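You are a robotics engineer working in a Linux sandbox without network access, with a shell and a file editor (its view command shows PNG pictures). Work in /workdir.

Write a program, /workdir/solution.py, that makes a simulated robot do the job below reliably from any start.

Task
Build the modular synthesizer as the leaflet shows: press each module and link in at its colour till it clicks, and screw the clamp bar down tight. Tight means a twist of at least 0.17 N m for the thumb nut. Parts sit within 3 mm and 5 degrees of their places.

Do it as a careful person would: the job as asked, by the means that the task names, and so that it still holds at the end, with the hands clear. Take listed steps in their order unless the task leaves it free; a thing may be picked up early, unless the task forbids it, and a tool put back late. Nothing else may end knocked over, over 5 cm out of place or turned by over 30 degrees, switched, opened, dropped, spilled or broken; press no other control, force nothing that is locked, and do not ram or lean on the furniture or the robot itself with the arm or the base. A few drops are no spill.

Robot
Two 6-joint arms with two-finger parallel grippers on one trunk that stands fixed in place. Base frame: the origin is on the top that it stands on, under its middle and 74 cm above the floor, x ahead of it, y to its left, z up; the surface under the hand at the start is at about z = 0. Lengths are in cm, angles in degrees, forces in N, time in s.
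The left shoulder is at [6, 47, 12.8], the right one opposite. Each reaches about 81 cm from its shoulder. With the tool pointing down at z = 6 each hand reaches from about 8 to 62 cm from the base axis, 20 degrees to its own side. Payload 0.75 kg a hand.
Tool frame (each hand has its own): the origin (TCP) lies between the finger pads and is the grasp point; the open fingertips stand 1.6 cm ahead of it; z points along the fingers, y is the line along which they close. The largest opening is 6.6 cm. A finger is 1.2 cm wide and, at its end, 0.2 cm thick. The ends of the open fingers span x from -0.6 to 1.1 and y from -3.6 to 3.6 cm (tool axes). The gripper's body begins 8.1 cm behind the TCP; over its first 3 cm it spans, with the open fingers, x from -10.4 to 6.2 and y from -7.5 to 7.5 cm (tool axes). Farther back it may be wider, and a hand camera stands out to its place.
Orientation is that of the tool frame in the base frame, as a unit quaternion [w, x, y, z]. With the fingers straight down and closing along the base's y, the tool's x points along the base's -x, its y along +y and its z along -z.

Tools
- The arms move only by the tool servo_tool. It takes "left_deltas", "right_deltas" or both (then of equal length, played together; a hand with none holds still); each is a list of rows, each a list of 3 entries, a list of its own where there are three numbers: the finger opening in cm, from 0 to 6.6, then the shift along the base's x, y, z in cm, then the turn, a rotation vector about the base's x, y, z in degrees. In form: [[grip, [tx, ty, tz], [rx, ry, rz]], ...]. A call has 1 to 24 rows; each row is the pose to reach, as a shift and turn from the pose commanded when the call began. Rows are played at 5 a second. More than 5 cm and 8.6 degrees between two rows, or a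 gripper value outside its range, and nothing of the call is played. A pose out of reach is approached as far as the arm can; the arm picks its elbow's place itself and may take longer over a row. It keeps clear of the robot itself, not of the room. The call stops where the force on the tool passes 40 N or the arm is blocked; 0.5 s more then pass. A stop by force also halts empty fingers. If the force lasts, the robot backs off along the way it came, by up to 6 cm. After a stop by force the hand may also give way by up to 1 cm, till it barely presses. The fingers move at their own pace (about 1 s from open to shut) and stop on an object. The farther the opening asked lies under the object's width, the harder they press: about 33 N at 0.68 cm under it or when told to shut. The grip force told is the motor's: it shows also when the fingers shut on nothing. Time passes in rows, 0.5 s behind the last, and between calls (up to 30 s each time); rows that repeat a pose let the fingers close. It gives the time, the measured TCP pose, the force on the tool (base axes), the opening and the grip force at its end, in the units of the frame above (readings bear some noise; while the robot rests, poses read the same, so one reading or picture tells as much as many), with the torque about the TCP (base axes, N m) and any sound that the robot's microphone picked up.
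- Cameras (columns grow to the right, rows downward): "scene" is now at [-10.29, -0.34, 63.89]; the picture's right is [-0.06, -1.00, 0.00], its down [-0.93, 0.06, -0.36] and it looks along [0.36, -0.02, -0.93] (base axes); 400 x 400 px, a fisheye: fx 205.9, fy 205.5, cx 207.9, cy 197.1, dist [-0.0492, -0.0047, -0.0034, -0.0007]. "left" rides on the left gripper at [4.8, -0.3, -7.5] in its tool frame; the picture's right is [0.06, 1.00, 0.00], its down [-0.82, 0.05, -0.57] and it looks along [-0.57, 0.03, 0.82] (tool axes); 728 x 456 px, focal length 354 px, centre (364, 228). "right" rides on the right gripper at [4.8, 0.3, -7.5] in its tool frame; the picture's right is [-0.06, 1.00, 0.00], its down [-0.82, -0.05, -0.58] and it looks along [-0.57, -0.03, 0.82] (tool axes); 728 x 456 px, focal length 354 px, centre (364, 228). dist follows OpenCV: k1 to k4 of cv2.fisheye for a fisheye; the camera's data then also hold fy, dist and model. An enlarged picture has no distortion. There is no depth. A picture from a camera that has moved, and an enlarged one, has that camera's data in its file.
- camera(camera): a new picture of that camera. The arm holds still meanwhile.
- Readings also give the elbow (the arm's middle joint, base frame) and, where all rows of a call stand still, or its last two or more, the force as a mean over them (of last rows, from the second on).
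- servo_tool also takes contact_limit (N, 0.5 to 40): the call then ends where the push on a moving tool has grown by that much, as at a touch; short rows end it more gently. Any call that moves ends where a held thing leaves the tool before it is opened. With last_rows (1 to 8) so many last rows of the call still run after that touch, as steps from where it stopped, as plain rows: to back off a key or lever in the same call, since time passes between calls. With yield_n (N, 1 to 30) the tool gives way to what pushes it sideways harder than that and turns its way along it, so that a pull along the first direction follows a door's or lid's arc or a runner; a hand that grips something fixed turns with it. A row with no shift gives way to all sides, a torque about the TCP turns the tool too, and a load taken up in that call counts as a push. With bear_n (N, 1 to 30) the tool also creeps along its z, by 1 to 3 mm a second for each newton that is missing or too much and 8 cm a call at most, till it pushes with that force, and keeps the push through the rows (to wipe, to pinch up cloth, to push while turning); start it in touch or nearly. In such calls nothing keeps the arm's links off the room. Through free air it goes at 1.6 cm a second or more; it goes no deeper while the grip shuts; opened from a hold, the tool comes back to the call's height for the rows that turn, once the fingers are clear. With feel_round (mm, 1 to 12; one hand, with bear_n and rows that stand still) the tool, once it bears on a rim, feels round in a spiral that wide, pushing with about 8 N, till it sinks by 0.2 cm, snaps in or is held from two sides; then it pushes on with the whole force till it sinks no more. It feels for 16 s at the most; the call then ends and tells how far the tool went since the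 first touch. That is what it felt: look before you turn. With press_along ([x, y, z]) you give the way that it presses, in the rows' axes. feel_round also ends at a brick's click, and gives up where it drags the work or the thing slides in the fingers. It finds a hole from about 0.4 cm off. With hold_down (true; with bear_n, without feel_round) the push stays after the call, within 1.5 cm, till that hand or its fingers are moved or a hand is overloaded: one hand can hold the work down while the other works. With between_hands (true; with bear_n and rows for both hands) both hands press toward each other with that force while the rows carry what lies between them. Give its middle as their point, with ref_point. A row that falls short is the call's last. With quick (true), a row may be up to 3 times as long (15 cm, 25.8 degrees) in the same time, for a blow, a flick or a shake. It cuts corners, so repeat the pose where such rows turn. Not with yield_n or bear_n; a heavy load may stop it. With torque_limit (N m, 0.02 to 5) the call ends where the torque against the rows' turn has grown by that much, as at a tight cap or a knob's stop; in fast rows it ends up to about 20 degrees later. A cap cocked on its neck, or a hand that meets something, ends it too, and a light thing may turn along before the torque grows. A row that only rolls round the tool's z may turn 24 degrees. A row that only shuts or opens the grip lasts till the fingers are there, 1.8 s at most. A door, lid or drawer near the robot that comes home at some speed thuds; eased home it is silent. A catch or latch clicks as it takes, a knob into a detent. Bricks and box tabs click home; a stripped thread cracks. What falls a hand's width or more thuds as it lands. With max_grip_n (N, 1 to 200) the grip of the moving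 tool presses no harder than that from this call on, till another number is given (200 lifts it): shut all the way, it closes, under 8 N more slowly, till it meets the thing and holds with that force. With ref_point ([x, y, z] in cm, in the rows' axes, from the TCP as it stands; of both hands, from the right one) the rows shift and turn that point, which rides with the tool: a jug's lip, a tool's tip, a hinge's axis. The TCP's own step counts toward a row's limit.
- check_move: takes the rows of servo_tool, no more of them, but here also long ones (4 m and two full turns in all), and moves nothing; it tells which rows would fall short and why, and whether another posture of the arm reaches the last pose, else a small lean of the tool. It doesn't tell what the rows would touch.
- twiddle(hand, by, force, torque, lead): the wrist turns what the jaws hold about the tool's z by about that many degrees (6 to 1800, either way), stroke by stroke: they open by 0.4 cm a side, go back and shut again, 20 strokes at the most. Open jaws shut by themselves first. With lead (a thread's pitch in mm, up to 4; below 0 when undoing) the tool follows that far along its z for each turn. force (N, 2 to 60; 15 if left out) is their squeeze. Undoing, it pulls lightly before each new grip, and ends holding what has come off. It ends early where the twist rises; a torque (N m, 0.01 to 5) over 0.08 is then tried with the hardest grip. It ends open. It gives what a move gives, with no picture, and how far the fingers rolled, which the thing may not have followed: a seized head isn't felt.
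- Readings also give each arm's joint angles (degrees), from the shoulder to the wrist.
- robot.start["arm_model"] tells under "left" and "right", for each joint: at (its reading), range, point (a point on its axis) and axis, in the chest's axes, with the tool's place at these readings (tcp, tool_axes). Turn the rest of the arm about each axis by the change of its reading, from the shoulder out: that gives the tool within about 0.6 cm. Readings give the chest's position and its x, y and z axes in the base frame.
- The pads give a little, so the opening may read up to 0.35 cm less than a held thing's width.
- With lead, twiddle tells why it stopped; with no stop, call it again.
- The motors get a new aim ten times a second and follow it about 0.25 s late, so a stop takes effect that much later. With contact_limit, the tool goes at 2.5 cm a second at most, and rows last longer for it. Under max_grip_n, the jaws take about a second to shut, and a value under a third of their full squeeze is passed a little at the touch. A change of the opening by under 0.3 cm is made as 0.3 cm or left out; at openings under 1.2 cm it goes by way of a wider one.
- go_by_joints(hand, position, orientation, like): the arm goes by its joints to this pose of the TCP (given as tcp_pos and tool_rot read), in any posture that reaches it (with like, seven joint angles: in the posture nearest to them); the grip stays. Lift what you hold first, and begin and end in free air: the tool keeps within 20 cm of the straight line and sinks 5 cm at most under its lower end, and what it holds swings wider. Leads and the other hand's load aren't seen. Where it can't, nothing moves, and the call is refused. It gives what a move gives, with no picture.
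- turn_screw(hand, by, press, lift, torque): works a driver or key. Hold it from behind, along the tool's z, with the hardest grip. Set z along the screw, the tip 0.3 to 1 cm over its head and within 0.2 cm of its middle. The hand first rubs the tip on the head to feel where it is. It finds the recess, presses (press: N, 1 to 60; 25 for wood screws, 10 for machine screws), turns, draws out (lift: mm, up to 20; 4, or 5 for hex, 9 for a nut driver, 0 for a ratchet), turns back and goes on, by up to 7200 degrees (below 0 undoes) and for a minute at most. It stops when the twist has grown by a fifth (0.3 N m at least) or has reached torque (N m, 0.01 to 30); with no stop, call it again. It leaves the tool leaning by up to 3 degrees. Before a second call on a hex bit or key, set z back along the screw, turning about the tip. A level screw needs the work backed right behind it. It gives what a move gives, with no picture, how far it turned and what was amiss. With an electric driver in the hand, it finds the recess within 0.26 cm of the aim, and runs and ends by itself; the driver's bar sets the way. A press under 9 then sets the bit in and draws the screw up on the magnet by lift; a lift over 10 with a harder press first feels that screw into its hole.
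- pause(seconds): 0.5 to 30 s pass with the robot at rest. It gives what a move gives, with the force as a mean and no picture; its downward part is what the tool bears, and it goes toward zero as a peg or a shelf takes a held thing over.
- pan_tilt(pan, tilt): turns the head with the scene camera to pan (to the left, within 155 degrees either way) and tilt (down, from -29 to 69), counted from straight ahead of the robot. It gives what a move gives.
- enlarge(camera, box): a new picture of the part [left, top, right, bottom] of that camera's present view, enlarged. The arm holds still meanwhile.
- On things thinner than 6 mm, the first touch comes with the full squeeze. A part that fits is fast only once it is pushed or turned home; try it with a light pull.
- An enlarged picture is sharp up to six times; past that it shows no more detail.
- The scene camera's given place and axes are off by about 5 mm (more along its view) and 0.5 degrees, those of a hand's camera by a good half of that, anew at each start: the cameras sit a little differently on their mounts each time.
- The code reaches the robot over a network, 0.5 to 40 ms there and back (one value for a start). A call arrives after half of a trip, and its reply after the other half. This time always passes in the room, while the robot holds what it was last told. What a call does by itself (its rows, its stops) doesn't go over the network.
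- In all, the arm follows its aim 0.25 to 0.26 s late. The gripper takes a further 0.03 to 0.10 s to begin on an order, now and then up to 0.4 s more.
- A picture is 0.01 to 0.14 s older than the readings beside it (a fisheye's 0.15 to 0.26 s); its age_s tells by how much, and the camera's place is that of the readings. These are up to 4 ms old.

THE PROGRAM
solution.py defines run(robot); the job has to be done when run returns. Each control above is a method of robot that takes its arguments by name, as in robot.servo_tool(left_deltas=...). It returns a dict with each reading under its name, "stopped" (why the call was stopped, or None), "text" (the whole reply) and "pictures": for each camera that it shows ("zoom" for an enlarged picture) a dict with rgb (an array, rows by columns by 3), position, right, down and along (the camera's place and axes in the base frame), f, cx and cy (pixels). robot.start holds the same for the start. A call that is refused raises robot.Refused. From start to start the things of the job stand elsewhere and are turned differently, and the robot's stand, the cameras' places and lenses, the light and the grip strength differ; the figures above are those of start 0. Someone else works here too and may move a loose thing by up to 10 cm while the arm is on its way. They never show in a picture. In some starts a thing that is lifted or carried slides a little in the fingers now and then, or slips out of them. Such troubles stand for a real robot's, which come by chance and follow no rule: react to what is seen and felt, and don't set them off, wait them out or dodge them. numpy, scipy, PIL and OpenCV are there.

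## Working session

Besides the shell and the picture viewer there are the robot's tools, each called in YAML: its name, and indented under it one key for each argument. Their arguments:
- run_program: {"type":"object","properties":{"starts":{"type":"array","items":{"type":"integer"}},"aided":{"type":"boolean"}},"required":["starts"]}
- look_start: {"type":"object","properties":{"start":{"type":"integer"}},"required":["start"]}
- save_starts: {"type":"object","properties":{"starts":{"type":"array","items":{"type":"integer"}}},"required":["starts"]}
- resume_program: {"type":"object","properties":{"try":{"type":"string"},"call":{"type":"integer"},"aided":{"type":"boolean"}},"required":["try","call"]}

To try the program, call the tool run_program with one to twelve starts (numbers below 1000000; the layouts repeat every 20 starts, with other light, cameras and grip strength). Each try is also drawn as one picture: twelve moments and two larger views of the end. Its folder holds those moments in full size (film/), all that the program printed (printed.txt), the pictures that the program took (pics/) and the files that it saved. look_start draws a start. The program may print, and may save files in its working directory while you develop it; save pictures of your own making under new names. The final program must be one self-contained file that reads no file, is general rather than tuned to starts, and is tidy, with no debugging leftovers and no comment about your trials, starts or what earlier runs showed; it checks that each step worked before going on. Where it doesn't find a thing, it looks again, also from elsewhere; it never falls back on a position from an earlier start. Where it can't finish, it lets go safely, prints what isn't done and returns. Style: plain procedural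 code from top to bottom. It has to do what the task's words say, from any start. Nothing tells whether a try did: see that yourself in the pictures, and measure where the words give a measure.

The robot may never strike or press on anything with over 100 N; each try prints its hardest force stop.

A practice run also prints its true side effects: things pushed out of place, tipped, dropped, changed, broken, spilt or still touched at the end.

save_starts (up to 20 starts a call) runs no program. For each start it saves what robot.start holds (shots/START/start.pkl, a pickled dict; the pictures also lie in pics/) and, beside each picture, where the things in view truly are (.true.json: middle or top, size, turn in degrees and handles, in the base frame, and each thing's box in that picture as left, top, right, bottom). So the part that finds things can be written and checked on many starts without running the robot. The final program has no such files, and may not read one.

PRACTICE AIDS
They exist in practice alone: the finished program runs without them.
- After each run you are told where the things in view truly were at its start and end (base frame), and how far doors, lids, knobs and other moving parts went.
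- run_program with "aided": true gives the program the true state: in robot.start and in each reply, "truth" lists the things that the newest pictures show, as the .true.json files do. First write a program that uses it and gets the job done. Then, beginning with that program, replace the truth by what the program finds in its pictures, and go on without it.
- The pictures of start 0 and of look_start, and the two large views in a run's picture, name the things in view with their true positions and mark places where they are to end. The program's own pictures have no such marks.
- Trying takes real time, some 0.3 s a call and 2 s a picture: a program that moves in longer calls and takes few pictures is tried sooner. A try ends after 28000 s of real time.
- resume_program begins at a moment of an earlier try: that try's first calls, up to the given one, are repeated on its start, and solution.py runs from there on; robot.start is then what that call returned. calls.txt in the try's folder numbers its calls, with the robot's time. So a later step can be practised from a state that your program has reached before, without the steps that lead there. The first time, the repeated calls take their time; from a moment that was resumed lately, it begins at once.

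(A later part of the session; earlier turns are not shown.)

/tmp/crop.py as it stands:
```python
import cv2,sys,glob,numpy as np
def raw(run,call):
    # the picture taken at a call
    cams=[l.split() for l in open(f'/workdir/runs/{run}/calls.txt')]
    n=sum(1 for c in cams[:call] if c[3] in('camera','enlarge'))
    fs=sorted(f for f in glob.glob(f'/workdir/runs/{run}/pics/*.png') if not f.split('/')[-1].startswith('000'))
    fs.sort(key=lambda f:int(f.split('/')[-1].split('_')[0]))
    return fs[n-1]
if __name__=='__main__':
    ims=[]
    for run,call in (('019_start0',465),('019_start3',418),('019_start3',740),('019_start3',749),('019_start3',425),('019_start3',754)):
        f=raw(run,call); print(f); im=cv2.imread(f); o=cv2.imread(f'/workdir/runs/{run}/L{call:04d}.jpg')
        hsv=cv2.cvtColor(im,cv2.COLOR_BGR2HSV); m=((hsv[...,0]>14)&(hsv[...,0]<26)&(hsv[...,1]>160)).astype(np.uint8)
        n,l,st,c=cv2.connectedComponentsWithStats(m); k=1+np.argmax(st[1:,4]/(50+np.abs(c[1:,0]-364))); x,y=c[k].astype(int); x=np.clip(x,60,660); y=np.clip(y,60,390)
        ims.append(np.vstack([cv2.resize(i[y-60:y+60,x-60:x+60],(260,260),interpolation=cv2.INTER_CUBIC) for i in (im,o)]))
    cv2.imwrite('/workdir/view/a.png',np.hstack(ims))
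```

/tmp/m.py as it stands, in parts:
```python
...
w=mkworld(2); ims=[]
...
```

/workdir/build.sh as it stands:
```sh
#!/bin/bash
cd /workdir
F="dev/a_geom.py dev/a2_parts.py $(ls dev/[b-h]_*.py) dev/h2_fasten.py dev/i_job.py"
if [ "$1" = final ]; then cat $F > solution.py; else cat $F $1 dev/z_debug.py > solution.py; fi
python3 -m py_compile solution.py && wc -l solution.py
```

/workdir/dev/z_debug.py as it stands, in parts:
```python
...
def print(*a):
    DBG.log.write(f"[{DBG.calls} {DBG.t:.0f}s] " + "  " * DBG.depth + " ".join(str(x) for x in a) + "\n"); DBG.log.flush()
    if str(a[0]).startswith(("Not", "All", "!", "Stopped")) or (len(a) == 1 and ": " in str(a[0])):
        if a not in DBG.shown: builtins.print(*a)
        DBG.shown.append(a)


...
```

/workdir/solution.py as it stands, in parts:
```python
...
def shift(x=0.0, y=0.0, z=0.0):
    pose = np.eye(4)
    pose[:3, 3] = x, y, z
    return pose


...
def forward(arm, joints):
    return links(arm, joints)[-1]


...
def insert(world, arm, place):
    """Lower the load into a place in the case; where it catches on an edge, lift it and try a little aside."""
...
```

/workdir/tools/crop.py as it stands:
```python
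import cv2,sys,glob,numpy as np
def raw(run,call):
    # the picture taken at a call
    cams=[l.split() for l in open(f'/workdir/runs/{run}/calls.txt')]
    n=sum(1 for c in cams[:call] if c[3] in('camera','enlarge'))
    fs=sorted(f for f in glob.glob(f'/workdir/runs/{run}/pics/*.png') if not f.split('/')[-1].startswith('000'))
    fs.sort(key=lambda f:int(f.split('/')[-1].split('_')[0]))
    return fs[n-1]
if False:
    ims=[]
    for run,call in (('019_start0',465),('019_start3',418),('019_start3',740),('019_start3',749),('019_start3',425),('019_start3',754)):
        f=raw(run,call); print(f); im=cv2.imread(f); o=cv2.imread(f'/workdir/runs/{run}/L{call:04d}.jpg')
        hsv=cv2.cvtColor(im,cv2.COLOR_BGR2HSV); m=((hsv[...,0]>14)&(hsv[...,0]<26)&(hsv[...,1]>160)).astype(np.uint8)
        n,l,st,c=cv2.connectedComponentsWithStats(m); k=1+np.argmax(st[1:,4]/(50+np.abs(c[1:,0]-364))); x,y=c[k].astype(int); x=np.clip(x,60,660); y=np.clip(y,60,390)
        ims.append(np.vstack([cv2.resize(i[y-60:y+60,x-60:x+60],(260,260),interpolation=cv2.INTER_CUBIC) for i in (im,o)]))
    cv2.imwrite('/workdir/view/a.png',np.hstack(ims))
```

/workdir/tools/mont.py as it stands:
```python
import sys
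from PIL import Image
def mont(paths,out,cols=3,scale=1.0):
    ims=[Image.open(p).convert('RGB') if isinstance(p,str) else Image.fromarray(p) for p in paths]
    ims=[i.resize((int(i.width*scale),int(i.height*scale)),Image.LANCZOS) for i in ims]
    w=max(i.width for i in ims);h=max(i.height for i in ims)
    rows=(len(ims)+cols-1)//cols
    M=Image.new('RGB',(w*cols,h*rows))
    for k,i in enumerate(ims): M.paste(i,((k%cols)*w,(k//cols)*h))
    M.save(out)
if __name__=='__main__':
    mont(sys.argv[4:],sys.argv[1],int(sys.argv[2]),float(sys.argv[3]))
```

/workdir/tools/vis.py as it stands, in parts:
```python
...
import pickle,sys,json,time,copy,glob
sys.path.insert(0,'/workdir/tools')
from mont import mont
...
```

```bash
cd /workdir && cp old/final_v1.py solution.py && cat > /tmp/raw.py <<'E'
import glob,re,collections,sys,numpy as np
sys.path.insert(0,'/workdir'); import importlib.util
sp=importlib.util.spec_from_file_location('s','/workdir/old/final_v1.py'); S=importlib.util.module_from_spec(sp); sp.loader.exec_module(S)
from types import SimpleNamespace as N
arm=N(shoulder=np.array([6,47,12.8]))
for f in sorted(sum([glob.glob(f'/workdir/runs/{p}_*/log.txt') for p in sys.argv[2:]],[])):
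    mv={}
    for l in open(f.replace('log','moves')):
        m=re.match(r'\[(\d+)\] (\w) n\d+ q \[([^\]]+)\].* F \[([^\]]+)\]',l)
        if m: mv[int(m.group(1))]=(np.array(m.group(3).split(),float),np.array(m.group(4).split(),float))
    cur=None
    for l in open(f):
        if re.search(r'\]\s+insert ',l): cur=[]; name=None; click=False
        elif cur is not None:
            if 'click' in l or 'snap' in l: click=True
            m=re.search(r'\[(\d+) .*LOWER (\w[\w ]+?) (-?[\d.]+) \[',l)
            if m:
                c=int(m.group(1)); name=m.group(2)
                z=[(S.forward(arm,mv[k][0])@S.shift(z=1.2))[2,3] for k in (c-1,c)]
                cur.append((float(m.group(3)),z,mv[c-1][1][2],mv[c][1][2],click))
            elif re.search(r'\]\s+(press|screw|confirm|recover|set_down) ',l):
                if name and name.split()[-1]==sys.argv[1] and len(cur)>1:
                    print(f.split('/')[3],name.split()[0],' | '.join(f"{r:.2f} raw {z[0]-cur[-1][1][0]:.2f}/{z[1]-cur[-1][1][1]:.2f} F{a:.0f}/{b:.0f}{' C' if k else ''}" for r,z,a,b,k in cur))
                cur=None
E
python3 /tmp/raw.py link 023 028 030; python3 /tmp/raw.py nut 023 028 030 | cut -c1-330;  grep -h -A12 "press  .* link" runs/028*/log.txt | grep PRESS | awk '{print $4}' | sort -n | uniq -c | tr '\n' ' '
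```

```text
023_start10 red 0.13 raw 0.31/0.34 F8/2 | 0.31 raw 0.51/0.54 F9/1 | -0.18 raw 0.00/0.00 F3/3
023_start19 red 0.25 raw 0.34/0.17 F9/1 | 0.53 raw 0.62/0.63 F11/2 | -0.08 raw 0.00/0.00 F4/4
023_start22 red 0.15 raw 0.08/0.04 F8/-1 | 0.08 raw 0.00/0.00 F9/1
023_start24 red 0.15 raw -0.18/0.15 F6/1 | 0.47 raw 0.14/0.49 F8/2 | -0.00 raw 0.00/0.00 F2/2
023_start33 blue 0.14 raw 0.00/-0.02 F10/2 | 0.32 raw 0.19/0.24 F8/4 | 0.12 raw 0.00/0.00 F9/1
023_start33 yellow 0.33 raw 0.37/0.35 F8/1 | -0.03 raw 0.00/0.00 F4/3
023_start33 red 0.16 raw 0.10/0.04 F10/2 | 0.07 raw 0.00/0.00 F5/0
028_start100 yellow 0.44 raw 0.70/0.72 F9/2 | -0.28 raw 0.00/0.00 F5/4
028_start101 yellow 0.19 raw 0.06/0.08 F9/2 | 0.10 raw 0.00/0.00 F13/7
028_start101 red 0.35 raw 0.54/0.46 F9/-0 | -0.13 raw 0.00/0.00 F6/2
028_start105 blue 0.22 raw 0.19/0.34 F3/-0 | 0.35 raw 0.32/0.33 F7/3 | 0.03 raw 0.00/0.00 F5/3
028_start107 yellow 0.34 raw 0.62/0.63 F10/3 | -0.29 raw 0.00/0.00 F4/3
028_start108 yellow 0.40 raw 0.54/0.51 F9/0 | -0.17 raw 0.00/0.00 F6/2
028_start110 yellow 0.26 raw 0.48/0.43 F8/1 | 0.41 raw 0.64/0.66 F9/2 | 0.14 raw 0.36/0.36 F8/1 | 0.36 raw 0.55/0.49 F9/1 | -0.21 raw 0.00/0.00 F3/2
028_start110 red 0.31 raw 0.61/0.62 F10/6 | 0.31 raw 0.61/0.62 F8/4 | -0.30 raw 0.00/0.00 F4/2
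030_start112 yellow 0.23 raw 0.34/0.21 F5/-1 | 0.38 raw 0.48/0.51 F9/4 | 0.14 raw 0.26/0.21 F10/2 | -0.08 raw 0.00/0.00 F3/1
030_start117 blue 0.33 raw -0.11/0.63 F6/2 | 0.38 raw -0.08/0.66 F7/2 | -0.28 raw 0.00/0.00 F-2/2
030_start117 red 0.31 raw 0.32/0.33 F8/3 | 0.00 raw 0.00/0.00 F5/4
023_start19 left 0.85 raw 0.83/0.82 F10/2 | 0.67 raw 0.63/0.53 F9/-0 | 0.05 raw 0.00/0.00 F11/0
023_start19 right 0.69 raw 0.77/0.77 F11/5 | -0.06 raw 0.00/0.00 F6/0
023_start22 left 0.51 raw 0.75/0.74 F10/3 | 0.54 raw 0.81/0.82 F12/0 | 0.56 raw 0.83/0.82 F10/1 | 0.51 raw 0.81/0.80 F11/3 | -0.26 raw 0.00/0.00 F14/9
023_start22 right 0.64 raw 0.77/0.75 F8/0 | 0.65 raw 0.75/0.74 F8/1 | -0.08 raw 0.00/0.00 F8/3
023_start23 left 0.67 raw 0.63/0.67 F8/-4 | 0.76 raw 0.72/0.98 F9/-4 | 0.04 raw 0.00/0.00 F11/-2
023_start25 left 0.79 raw 0.76/0.97 F10/-3 | 0.81 raw 0.73/0.73 F10/1 | 0.85 raw 0.76/0.75 F10/2 | 0.91 raw 0.78/0.75 F11/-1 | 0.91 raw 0.78/0.78 F11/2 | 0.83 raw 0.73/0.73 F17/1 | 0.82 raw 0.70/0.70 F8/6 | 0.87 raw 0.74/0.71 F11/-1 | 0.84 raw 0.74/0.73 F12/-1 | 0.81 raw 0.74/0.72 F11/-0 | 0.07 raw 0.00/0.00 F11/2
023_start26 left 0.74 raw 0.74/0.75 F13/3 | 0.75 raw 0.74/0.74 F12/2 | -0.01 raw 0.00/0.00 F9/1
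028_start104 left 0.35 raw 0.45/0.81 F4/-4 | 0.71 raw 0.77/1.68 F9/-4 | -0.07 raw 0.00/0.00 F2/-4
028_start106 right 0.69 raw 0.77/0.77 F9/1 | 0.64 raw 0.69/0.62 F11/-2 | -0.02 raw 0.00/0.00 F13/4
028_start108 right 0.63 raw 0.71/0.70 F10/2 | 0.65 raw 0.72/0.71 F10/1 | -0.09 raw 0.00/0.00 F14/8
030_start112 left 0.88 raw 0.88/0.88 F14/6 | 0.01 raw 0.00/0.00 F17/6
      3 12      12 15       8 18      10 21       2 24       1 27 
```

```bash
cd /workdir && grep -n "LOWER left" runs/028_start104/log.txt | tail -3; c=$(grep "LOWER left" runs/028_start104/log.txt | tail -3 | head -1 | sed 's/\[\([0-9]*\) .*/\1/'); awk -v c=$c '{n=substr($1,2)+0} n>=c-9 && n<=c+32' runs/028_start104/moves.txt | sed 's/  */ /g' | cut -c1-210
```

```text
206:[467 597s]       LOWER left thumb nut 0.35 [0.05 0.12] F -3.8
212:[484 611s]       LOWER left thumb nut 0.71 [-0.09 -0.  ] F -3.7
217:[495 619s]       LOWER left thumb nut -0.07 [0.   0.09] F -4.4
[458] l n2 q [ -54.55 48.16 38.71 2.17 93.54 -164.88] want [ 0.01 0.1 2. -0.05 -2.18 -0.01] left [-0.03 0.34 -0.86 0.02 0.95 -0.09] = [-0.06 0.05 0.11 0.36 0.24 0.1 ] F [ 12.3 -19.7 2.1] w 2.32 []
[461] l n2 q [ -54.44 48.2 38.82 1.95 93.67 -164.94] want [ 0.04 -0.05 0.31 -0.13 0.02 -0.15] left [-0.07 -0.09 0.2 0.09 -0.12 -0.09] = [-0.04 -0.01 -0.02 0.05 -0.08 0.02] F [ 11.8 -18.7 2.2] w 2.32 []
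[462] l n2 q [ -54.38 48.25 38.89 2.02 93.33 -164.89] want [-0.07 -0.15 0.9 0.09 -0.75 -0.09] left [-0.13 -0.2 0.83 0.02 -0.42 -0.14] = [-0.16 0.02 -0.24 0.18 0.11 0. ] F [ 11.1 -17. 1. ] w 2.32 []
[463] l n2 q [ -54.33 48.09 39.5 1.95 92.74 -164.86] want [-0.13 -0.24 1.5 0.02 -1.04 -0.15] left [-0.18 -0.08 0.89 0.09 -0.45 -0.17] = [-0.19 0.02 -0.39 0.34 0.14 -0.01] F [ 11.1 -15.8 2. ] w 2.32 []
[464] l n2 q [ -54.35 47.86 40.49 1.91 92.09 -164.91] want [-0.18 -0.11 1.53 0.09 -1.06 -0.18] left [-0.15 0.13 0.54 0.13 -0.41 -0.13] = [-0.11 -0.03 -0.41 0.28 0.04 -0.04] F [ 9.5 -13.2 1.3] w 2.32 []
[465] l n2 q [ -54.37 47.9 40.46 1.91 92.09 -164.93] want [-0.15 0.11 1.16 0.13 -1.02 -0.13] left [-0.13 0.08 1.19 0.13 -1.01 -0.11] = [-0.1 -0.01 -0.7 0.28 0.04 -0.05] F [ 8. -11.2 2.5] w 2.32 []
[466] l n2 q [ -54.36 47.72 41.09 1.84 91.48 -164.93] want [-0.13 0.07 1.78 0.13 -1.61 -0.11] left [-0.15 0.25 1.15 0.2 -1. -0.11] = [-0.1 0. -0.85 0.44 0.07 -0.07] F [ 6.7 -10.4 4.3] w 2.32 []
[467] l n2 q [ -54.36 47.81 40.2 1.94 92.68 -164.9 ] want [-0.15 0.29 -0.53 0.2 0.65 -0.11] left [-0.15 0.2 0.36 0.1 -0.55 -0.14] = [-0.05 -0.12 -0.38 0.05 -0.08 -0.03] F [-6.9 10. -3.8] w 2.32 []
[469] l n2 q [ -54.34 48.8 37.43 2.04 95.22 -164.95] want [-0.12 0.3 -1.67 0.08 1.29 -0.26] left [-0.14 -0.69 1.1 -0.02 -1.25 -0.21] = [-0.05 -0.19 0.1 -0.7 -0.49 0.02] F [-12.6 17.3 -4.6] w 2.32 []
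[470] l n2 q [ -54.43 48.07 38.99 2.1 93.21 -165.51] want [-0.14 -0.69 1.1 -0.02 -1.25 -0.21] left [-0.05 0.04 -0.46 -0.07 0.76 0.35] = [-0.13 0.05 0.2 0.24 0.27 -0.37] F [ 12.6 -18.8 1.5] w 2.32 []
[471] l n2 q [ -54.39 48.17 38.38 2.01 94.3 -165.44] want [-0.05 0.04 -0.46 -0.07 0.76 0.35] left [-0.09 -0.06 0.15 0.01 -0.33 0.28] = [-0.03 -0.11 -0.02 -0.18 -0.14 -0.38] F [-3.3 5.2 -4.5] w 2.32 []
[472] l n2 q [ -54.43 47.94 38.76 2.02 93.79 -164.93] want [-0.09 -0.06 0.15 0.01 -0.33 0.28] left [-0.04 0.17 -0.23 0. 0.19 -0.23] = [-0.04 -0.03 -0.05 0.1 0.07 0.2 ] F [ 2.3 -2.9 -1.9] w 2.32 []
[475] l n2 q [ -54.5 48.47 38.5 1.88 93.22 -165.01] want [-0.03 0.76 -0.8 -0.1 0.1 -0.26] left [ 0.03 0.23 -0.54 0.04 0.67 -0.17] = [-0. 0.09 0.06 0.31 0.18 0.23] F [-5.9 10. -1.7] w 2.32 []
[476] l n2 q [ -54.53 49.12 37.37 1.93 94.57 -165.58] want [ 0.03 0.23 -0.54 0.04 0.67 -0.17] left [ 0.07 -0.42 0.59 -0.01 -0.69 0.4 ] = [ 0.1 -0.02 0.11 -0.42 -0.28 -0.36] F [-12.3 17.6 -4.4] w 2.32 []
[477] l n2 q [ -54.56 49.19 37.16 1.97 94.61 -165.6 ] want [ 0.07 -0.42 0.59 -0.01 -0.69 0.4 ] left [ 0.09 -0.49 0.8 -0.05 -0.72 0.42] = [ 0.08 0.03 0.07 -0.36 -0.19 -0.35] F [-0.4 1.8 -2.9] w 2.32 []
[478] l n2 q [ -54.57 48.65 38.7 1.91 93.1 -165.25] want [ 0.09 -0.49 0.8 -0.05 -0.72 0.42] left [ 0.11 0.05 -0.74 0.01 0.79 0.07] = [0.07 0.1 0.34 0.09 0.05 0.07] F [ 13.6 -20.1 1.6] w 2.32 []
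[479] l n2 q [ -54.54 48.46 39.05 1.84 92.79 -165.23] want [ 0.11 -0.01 -0.02 0.01 0.14 0.07] left [ 0.08 0.17 -0.37 0.08 0.44 0.05] = [0.06 0.1 0.03 0.25 0.08 0.05] F [ 13.9 -19.6 1.9] w 2.32 []
[480] l n2 q [ -54.51 48.2 39.53 1.77 92.41 -165.12] want [ 0.08 0.12 0.32 0.08 -0.19 0.04] left [ 0.05 0.38 -0.17 0.15 0.18 -0.06] = [ 0.07 0.09 -0.28 0.41 0.11 0.12] F [ 12.6 -18.6 3.8] w 2.32 []
[481] l n2 q [ -54.48 48.08 39.76 1.7 92.16 -165.1 ] want [ 0.05 0.34 0.5 0.15 -0.44 -0.06] left [ 0.02 0.47 0.27 0.22 -0.19 -0.09] = [ 0.05 0.1 -0.59 0.57 0.14 0.11] F [ 10.8 -17.3 3.8] w 2.32 []
[482] l n2 q [ -54.52 47.75 40.38 1.82 91.55 -165.14] want [ 0.02 0.44 0.9 0.22 -0.8 -0.09] left [ 0.05 0.77 0.28 0.1 -0.19 -0.04] = [ 0.03 0.12 -0.9 0.76 0.42 0.09] F [ 10. -15. 6.4] w 2.32 []
[483] l n2 q [ -54.49 47.3 41.25 1.72 90.73 -165.07] want [ 0.05 0.76 0.89 0.1 -0.79 -0.04] left [ 0.02 1.21 0.03 0.2 0.02 -0.12] = [ 0.02 0.14 -1.2 1.15 0.57 0.15] F [ 9. -13.3 8.6] w 2.32 []
[484] l n3 q [ -54.46 47.37 39.36 1.71 92.91 -164.99] want [ 0.02 1.33 -2.5 0.2 2.44 -0.11] left [ 0. 1.26 -0.61 0.21 0.26 -0.2 ] = [ 0.09 0.01 -0.91 0.85 0.36 0.22] F [-11.7 14.9 -3.7] w 2.32 []
[486] l n2 q [ -54.27 46.27 42.23 1.29 90.62 -165.02] want [ 0.27 -1.29 3. -0.45 -2.28 -0.02] left [ 0.08 -0.19 0.13 -0.02 0.01 0.01] = [ 0.03 0.07 0.12 -0.05 -0.01 0.06] F [ 13.1 -19.8 0.7] w 2.32 []
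[489] l n2 q [ -54.04 46.13 42.86 0.78 90.19 -164.97] want [ 0.15 -0.4 1.01 -0.24 -0.69 -0.16] left [-0.08 -0.26 0.38 0.27 -0.26 -0.21] = [-0. 0.03 0.05 0.04 -0.29 0.13] F [ 12.5 -18.4 0.3] w 2.32 []
[490] l n2 q [ -54.03 45.58 44.31 1.15 88.94 -165.07] want [-0.08 -0.27 0.99 0.27 -0.86 -0.2 ] left [-0.09 0.28 -0.45 -0.1 0.39 -0.1 ] = [-0.1 -0.08 -0.04 0.12 0.21 0.02] F [ 13.3 -17.9 1.7] w 2.32 []
[491] l n2 q [ -54.03 45.53 44.74 1.15 88.55 -165.08] want [-0.09 0.28 0.14 -0.1 -0.2 -0.1 ] left [-0.09 0.33 -0.29 -0.1 0.19 -0.09] = [-0.09 -0.09 -0.17 0.12 0.21 -0. ] F [ 12.6 -17. 0.9] w 2.32 []
[492] l n2 q [ -54.04 45.2 45.48 1.12 87.9 -165.09] want [-0.09 0.34 0.28 -0.1 -0.4 -0.08] left [-0.09 0.67 -0.46 -0.07 0.26 -0.06] = [-0.07 -0.09 -0.42 0.34 0.34 -0.02] F [ 12.8 -17.7 1.7] w 2.32 []
[493] l n2 q [ -54.07 45.05 46.64 1.05 86.74 -165.15] want [-0.09 0.69 0.09 -0.07 -0.31 -0.06] left [-0.05 0.85 -1.07 -0.01 0.84 -0. ] = [-0.02 -0.06 -0.27 0.5 0.37 -0.03] F [ 10.5 -15.8 0.5] w 2.32 []
[494] l n2 q [ -54.08 45.04 46.93 1.05 86.45 -165.06] want [-0.05 0.88 -0.53 -0.01 0.28 0. ] left [-0.04 0.88 -0.83 -0.01 0.57 -0.08] = [-0.01 -0.06 -0.43 0.5 0.37 0.04] F [ 12.2 -16.2 2.4] w 2.32 []
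[495] l n2 q [ -54.09 45.11 46.77 1.12 86.69 -165.08] want [-0.04 0.84 -1.57 -0. 1.35 -0.09] left [-0.03 0.78 -1.41 -0.07 1.11 -0.07] = [-0. -0.09 -0.02 0.34 0.34 0.07] F [-2.4 3. -4.4] w 2.32 []
[496] l n1 q [ -54.06 45.09 46.13 1.08 87.46 -165.12] want [-0.03 0.78 -1.41 -0.07 1.11 -0.07] left [-0.07 0.79 -0.76 -0.04 0.34 -0.03] = [-0. -0.13 -0.37 0.27 0.24 -0.03] F [-8.3 12.6 -3.6] w 2.32 []
[497] l n3 q [ -54.11 45.15 45.96 1.18 87.59 -147.15] want [-0.07 0.79 -0.76 -0.04 0.34 17.97] left [-0.01 0.73 -0.6 -0.13 0.21 -0. ] = [ 0.01 -0.11 -0.4 0.2 0.31 -0. ] F [-4.7 5.1 -0.8] w 2.32 []
[498] l n3 q [ -54.12 45.12 45.96 1.07 87.59 -129.2 ] want [-0.01 0.73 -0.6 -0.13 0.21 18. ] left [-0.01 0.77 -0.59 -0.03 0.21 0.04] = [ 0.04 -0.08 -0.44 0.3 0.25 -0.05] F [-7.4 9.7 -2.7] w 2.32 []
[499] l n3 q [ -54.12 45.45 45.26 0.91 88.25 -111.27] want [-0.01 0.77 -0.59 -0.03 0.21 18.04] left [-0.01 0.44 0.11 0.14 -0.46 0.11] = [ 0.09 -0.05 -0.48 0.15 -0.06 -0.13] F [-11.5 15.3 -2.6] w 2.32 []
```

```bash
cd /workdir && ./build.sh >/dev/null; cat tools/vis.py; cat /tmp/t24.py; grep -n "look right" runs/030_start112/log.txt | tail -3 | cut -c1-200
```

```text
import os; os.environ['OMP_NUM_THREADS']='1'; os.environ['OPENBLAS_NUM_THREADS']='1'
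import pickle,sys,json,time,copy,glob
sys.path.insert(0,'/workdir/tools')
from mont import mont
for f in ['/workdir/dev/a_geom.py','/workdir/dev/a2_parts.py']+sorted(glob.glob('/workdir/dev/[b-y]*_*.py')): exec(open(f).read())
np.set_printoptions(precision=2,suppress=True,linewidth=160)
def cam_pose(p): return camera_pose(p)
def read_pose(o,h):
    q=o[h+'_tool_rot']; T=np.eye(4); T[:3,:3]=Rotation.from_quat([*q[1:],q[0]]).as_matrix(); T[:3,3]=o[h+'_tcp_pos']; return T
def load_pic(f):
    p=json.load(open(f[:-4]+'.json')); p['rgb']=cv2.imread(f)[...,::-1].copy(); return p
def mkview(p,body=None,mount=np.eye(4),tint=np.ones(3)):
    return develop(p,body or SimpleNamespace(pose=cam_pose(p)),mount,tint)
def draw(view,things,wanted=None,scale=1,spacing=4):
    o=outline(view,things,wanted or things,spacing)
    im=cv2.resize(view.rgb.clip(0,255).astype(np.uint8),None,fx=scale,fy=scale,interpolation=cv2.INTER_CUBIC)
    for u in o.pixels:
        x,y=np.round((u+.5)*scale-.5).astype(int); im[y,x]=(0,255,255); im[min(y+1,len(im)-1),x]=(0,255,255)
    return im
def mkworld(s=0):
    return connect(SimpleNamespace(start=pickle.load(open(f'/workdir/shots/{s}/start.pkl','rb'))))
def truth_of(L,name):
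    key={'case':'synthesizer case','board':'board','leaflet':'leaflet'}.get(name,'nut' if 'nut' in name else name.split()[0]+(' shorting' if 'link' in name else ' '))
    return list({tuple(t['centre']):t for l in L for t in (l.get('truth') or []) if key in t['name']}.values())
from crop import raw
def state(run,call,pic=True):
    """world and view as they were after the look at this call"""
    w=mkworld(int(run.split('start')[1])%20); f=open(f'/workdir/runs/{run}/states.pkl','rb')
    while True:
        s=pickle.load(f)
        if s['call']>=call: break
    w.board.pose,w.leaflet.pose=s['board'],s['leaflet']; w.clutter=[new_thing('heap','heap',c,np.eye(4)) for c in s['clutter']]
    for a,e,j in zip(w.arms,s['errors'],s['joints']): a.errors=e; a.joints=a.aim=j; a.pose=pose_at(a,j)
    arm=w.arms[s['arm']=='right']; arm.mount,arm.width,arm.tint=s['mount'],s['width'],s['tint']
    for p in w.parts:
        p.pose,fitted=s['parts'][p.name]
        if fitted: mark(w,p,True)
        if p.name==s['load']: arm.load=p; arm.carried=inverse(arm.pose)@p.pose
    v=develop(load_pic(raw(run,s['call'])),arm,arm.mount,arm.tint); v.riders=[(shape(finger_solids(FINGER_SHADE,arm.width)),np.eye(4))]
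    return w,arm,v
exec(open('/workdir/tools/vis.py').read())
import re
def show(m): return m and " > ".join(f"{x.arm.name[0]} w{x.hold.width} l{x.hold.lean} c{x.hold.cost:.1f} o{x.opening:.1f} ({angle(-(x.start @ x.hold.pose)[:3, 2], UP):.0f}/{angle(-(x.end @ x.hold.pose)[:3, 2], UP):.0f}) t{angle(x.start[:3, 2], UP):.0f} to {x.end[:3, 3].round()}" for x in m)
for run in sys.argv[1:]:
    L=open(f'/workdir/runs/{run}/log.txt').readlines(); seen={}
    for i,l in enumerate(L):
        if 'fit_part' in l: name=l.split('fit_part')[1].strip()
        if ' plan None' in l and seen.setdefault(name,0)<3:
            seen[name]+=1
            c=int(l[1:].split()[0]); w,arm,v=state(run,c); p=[p for p in w.parts if p.name==name][0]
            fit([v],standing(w),[p],[(p,doubt_of(p))]); merit(w,v,p); tell_ends(w,v,p)
            if p.kind in('nut','link'): hunt(w,v,p,foot(p),0.8,askew(p)); tell_ends(w,v,p)
            t=time.time(); m=plan(w,p,w.case.pose@shift(z=LET_GO[p.kind])@p.seat)
            print(run[4:],c,name,middle(p).round(1),round(angle(p.pose[:3,2],UP)),f"{time.time()-t:.0f}s",show(m),'| leaflet',round(clearance([w.leaflet],apply(p.pose,p.skin)).min(),2))
398:[1323 1648s]     look right err [-0.15  0.06 -0.48  2.37  2.03 -0.73  1.52 -0.28 -0.07] | case 351/0.62 err [ 0.67  0.35 -1.18] tilt 0/0; red link 35/0.83 err [0.56 0.28 0.42] tilt 0/0
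399:[1324 1648s]     look right err [-0.17  0.05 -0.48  2.41  1.97 -0.71  1.51 -0.29 -0.07] | case 357/0.63 err [ 0.67  0.36 -1.18] tilt 0/0; red link 35/0.83 err [0.64 0.4  0.37] tilt 1/0
404:[1340 1664s]       look right err [-0.16  0.06 -0.48  2.43  1.98 -0.7   1.51 -0.29 -0.07] | case 350/0.62 err [ 0.68  0.35 -1.18] tilt 0/0; red link 41/0.78 err [0.63 0.33 0.23] tilt 0/0
```

```bash
cd /workdir && ls && ls dev runs | head -80 && cat build.sh && wc -l dev/*.py && md5sum old/final_v1.py solution.py
```

```text
__pycache__
build.sh
dev
old
pics
runs
shots
solution.py
start0
tools
view
dev:
a2_parts.py
a_geom.py
b_see.py
c_kin.py
d_find.py
e_move.py
f_look.py
g_plan.py
h2_fasten.py
h_handle.py
i_job.py
z_debug.py

runs:
002_start1
003_start1
004_start1
005_start1
006_start1
007_start0
007_start11
007_start12
007_start14
007_start16
007_start19
007_start2
007_start6
008_start2
008_start9
009_start2
010_start2
011_start2
012_start2
013_start2
014_start2
015_start2
016_start2
016_start3
017_start2
017_start3
018_start0
018_start12
018_start3
019_start0
019_start12
019_start3
019_start4
020_start0
020_start1
020_start2
020_start3
020_start5
020_start6
021_start0
021_start3
021_start5
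021_start7
021_start8
021_start9
022_start0
022_start10
022_start11
022_start13
022_start14
022_start15
022_start16
022_start17
022_start18
022_start19
022_start7
022_start9
023_start10
023_start14
023_start19
023_start21
023_start22
023_start23
023_start24
023_start25
#!/bin/bash
cd /workdir
F="dev/a_geom.py dev/a2_parts.py $(ls dev/[b-h]_*.py) dev/h2_fasten.py dev/i_job.py"
if [ "$1" = final ]; then cat $F > solution.py; else cat $F $1 dev/z_debug.py > solution.py; fi
python3 -m py_compile solution.py && wc -l solution.py
   139 dev/a2_parts.py
   167 dev/a_geom.py
   226 dev/b_see.py
    57 dev/c_kin.py
   255 dev/d_find.py
   209 dev/e_move.py
   231 dev/f_look.py
   165 dev/g_plan.py
   127 dev/h2_fasten.py
   133 dev/h_handle.py
   179 dev/i_job.py
   138 dev/z_debug.py
  2026 total
8f5968bd82b185b6f8d5de1d6de00acd  old/final_v1.py
1f8890b30188511e097084610d9eb251  solution.py
```

```bash
cd /workdir && cat dev/h_handle.py
```

```text
# ---------------------------------------------------------------- picking up and putting down

# kind: a part that stops this far above its place has caught on an edge; from this height on it is in far enough
CAUGHT = {"module": 1.0, "link": 0.12, "nut": 0.3, "bar": 0.45}
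ENOUGH = {"module": 0.0, "link": 0.05, "nut": -0.3, "bar": -0.15}
# kind: how far short of its place a part is aimed, along the hand camera's view
AIM_SHORT = {"module": 0.0, "link": 0.08, "nut": 0.0, "bar": 0.0}
# Shifts for further tries: along the hand camera's view, where it judges worst, and across it.
ASIDE = ((0, 0), (-0.18, 0), (0, 0), (0.18, 0), (0, 0.18), (0, -0.18), (-0.36, 0), (0.36, 0),
         (-0.2, -0.2), (0.2, 0.2), (-0.2, 0.2), (0.2, -0.2), (-0.55, 0), (0.55, 0))


def sight(world, arm, thing):
    """Look, and make sure that the hand's load is still in it and that a thing is where it was."""
    look(world, arm, thing)
    if arm.load and not (holding(arm) and arm.load.match + 0.3 * arm.load.likeness > 0.5):
        raise Mishap("it has slipped in the fingers")
    if thing and thing.sighted > 25 and thing.match < (0.2 if thing is world.case else 0.35):
        raise Mishap(f"the {thing.name} isn't where it was")


def home_in(world, arm, thing, goal):
    """Bring the tool to goal(), a pose that depends on what the camera sees, till a look confirms it."""
    for _ in range(4):
        sight(world, arm, thing)
        if off_by(arm, goal()) < 0.15:
            return
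        settle(world, arm, goal())


def centred(carried, hold):
    """Closing fingers turn a part square to their pads and push it to the middle."""
    due = inverse(hold.pose)
    return moved(due, gap(due, carried) * (1, 0, 1, 0, 1, 0))


def pick(world, part, move):
    arm, part.pose = move.arm, move.start
    arm.hold, before = move.hold, move.hold.pose @ shift(z=-STAND_OFF)
    call_up(world, arm)
    fingers(world, arm, move.opening)
    travel(world, arm, part.pose @ before)
    home_in(world, arm, part, lambda: part.pose @ before)
    grasp = part.pose @ arm.hold.pose
    grasp = shift(z=max(0.0, -room([world.table, world.board], arm, grasp, hand_skin(arm.width)))) @ grasp
    straight(world, arm, grasp @ shift(z=-0.5))
    if (inverse(arm.pose) @ grasp)[2, 3] > 1.0 and arm.force @ grasp[:3, 2] < -10:
        raise Mishap("a finger has met it")
    settle(world, arm, grasp, 0.1, 3)
    fingers(world, arm, 0)
    if not holding(arm):
        raise Mishap("the fingers missed it")
    arm.load, arm.carried, arm.origin = part, centred(inverse(arm.pose) @ part.pose, arm.hold), arm.pose
    straight(world, arm, shift(z=LIFT[part.kind]) @ arm.pose)
    sight(world, arm, None)


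def let_go(world, arm, play_cm=0.5):
    """Open the fingers just enough and draw them away."""
    arm.load = None
    if arm.grip < arm.width - 0.2:
        fingers(world, arm, arm.width + play_cm + 0.12, touching=True)
    straight(world, arm, arm.pose @ shift(z=-STAND_OFF))


def set_down(world, arm, tool):
    """Lay the load on the table, with the hand at about this pose."""
    travel(world, arm, shift(z=3.5) @ tool)
    settle(world, arm, shift(z=1.5) @ tool, 0.3)
    lower(world, arm, tool, 1.5, -0.5)
    let_go(world, arm)


def put_back(world, arm):
    """Lay the load down as it was taken, at the nearest free place."""
    things, skin = standing(world), hand_skin(arm.width + SIDE_ROOM)
    for step in sorted(itertools.product(range(-21, 22, 3), repeat=2), key=size):
        tool = shift(*step) @ arm.origin
        points = apply(tool @ arm.carried, arm.load.skin)
        floors = [floor(world, point) for point in points[ConvexHull(points[:, :2]).vertices]]
        drop = floors[0] - points[:, 2].min()
        tool, points = shift(z=drop) @ tool, points + drop * UP
        if (np.ptp(floors) == 0 and points[:, 0].min() > 4 and clearance(things[2:], points).min() > 1.0
                and clearance(things[:2], points).min() > -0.1 and room(things, arm, shift(z=0.4) @ tool, skin) > 0
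                and all(np.isfinite(strain(joints_for(arm, shift(z=z) @ tool), 1)) for z in (0, 3.5))):
            return set_down(world, arm, tool)
    set_down(world, arm, arm.origin)


def insert(world, arm, place):
    """Lower the load into a place in the case; where it catches on an edge, lift it and try a little aside."""
    def tool(height):
        return shift(z=height) @ world.case.pose @ place @ inverse(arm.carried)

    kind = arm.load.kind
    travel(world, arm, tool(LIFT[kind] + 2))
    home_in(world, arm, world.case, lambda: tool(LIFT[kind]))
    for aside in ASIDE:
        if room(standing(world), arm, tool(0.3), hand_skin(arm.width)) < -0.2:
            raise Mishap("it sits askew in the fingers")
        settle(world, arm, tool(HOVER[kind]), 0.3)
        home_in(world, arm, world.case, lambda: tool(HOVER[kind]))
        ahead = turn(z=heading((arm.pose @ arm.mount)[:3, 2]))
        aim = shift(*apply(ahead, (aside[0] - AIM_SHORT[kind], aside[1], 0)) - misjudged(world, arm)) @ tool(0)
        settle(world, arm, shift(z=HOVER[kind] - 0.25) @ aim, 0.07, 4)
        world.clicked = False
        if lower(world, arm, aim, HOVER[kind] - 0.25, -0.5, 1.6 * CAUGHT[kind], ENOUGH[kind]) < CAUGHT[kind]:
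            return
    raise Mishap("it won't go in")


def carry(world, part, tried):
    """Bring a part into its seat, by way of other places where it has to be taken anew; the hand keeps hold."""
    for _ in range(6):
        locate(world, part)
        moves = plan(world, part, world.case.pose @ shift(z=LET_GO[part.kind]) @ part.seat, tried)
        if not moves:
            raise Mishap("no hand can take it as it lies")
        arm, end, place = moves[0].arm, moves[0].end, inverse(world.case.pose) @ moves[0].end
        tried.append(moves[0].start @ moves[0].hold.pose)
        pick(world, part, moves[0])
        if len(moves) > 1:
            set_down(world, arm, end @ inverse(arm.carried))
            continue
        if part.kind == "nut":
            tool = end @ arm.hold.pose
            place = place @ turn(z=joints_for(arm, tool)[5] - turning_range(world, arm, tool)[0])
        part.arm = arm
        return insert(world, arm, place)
    raise Mishap("it keeps lying awkwardly")
```

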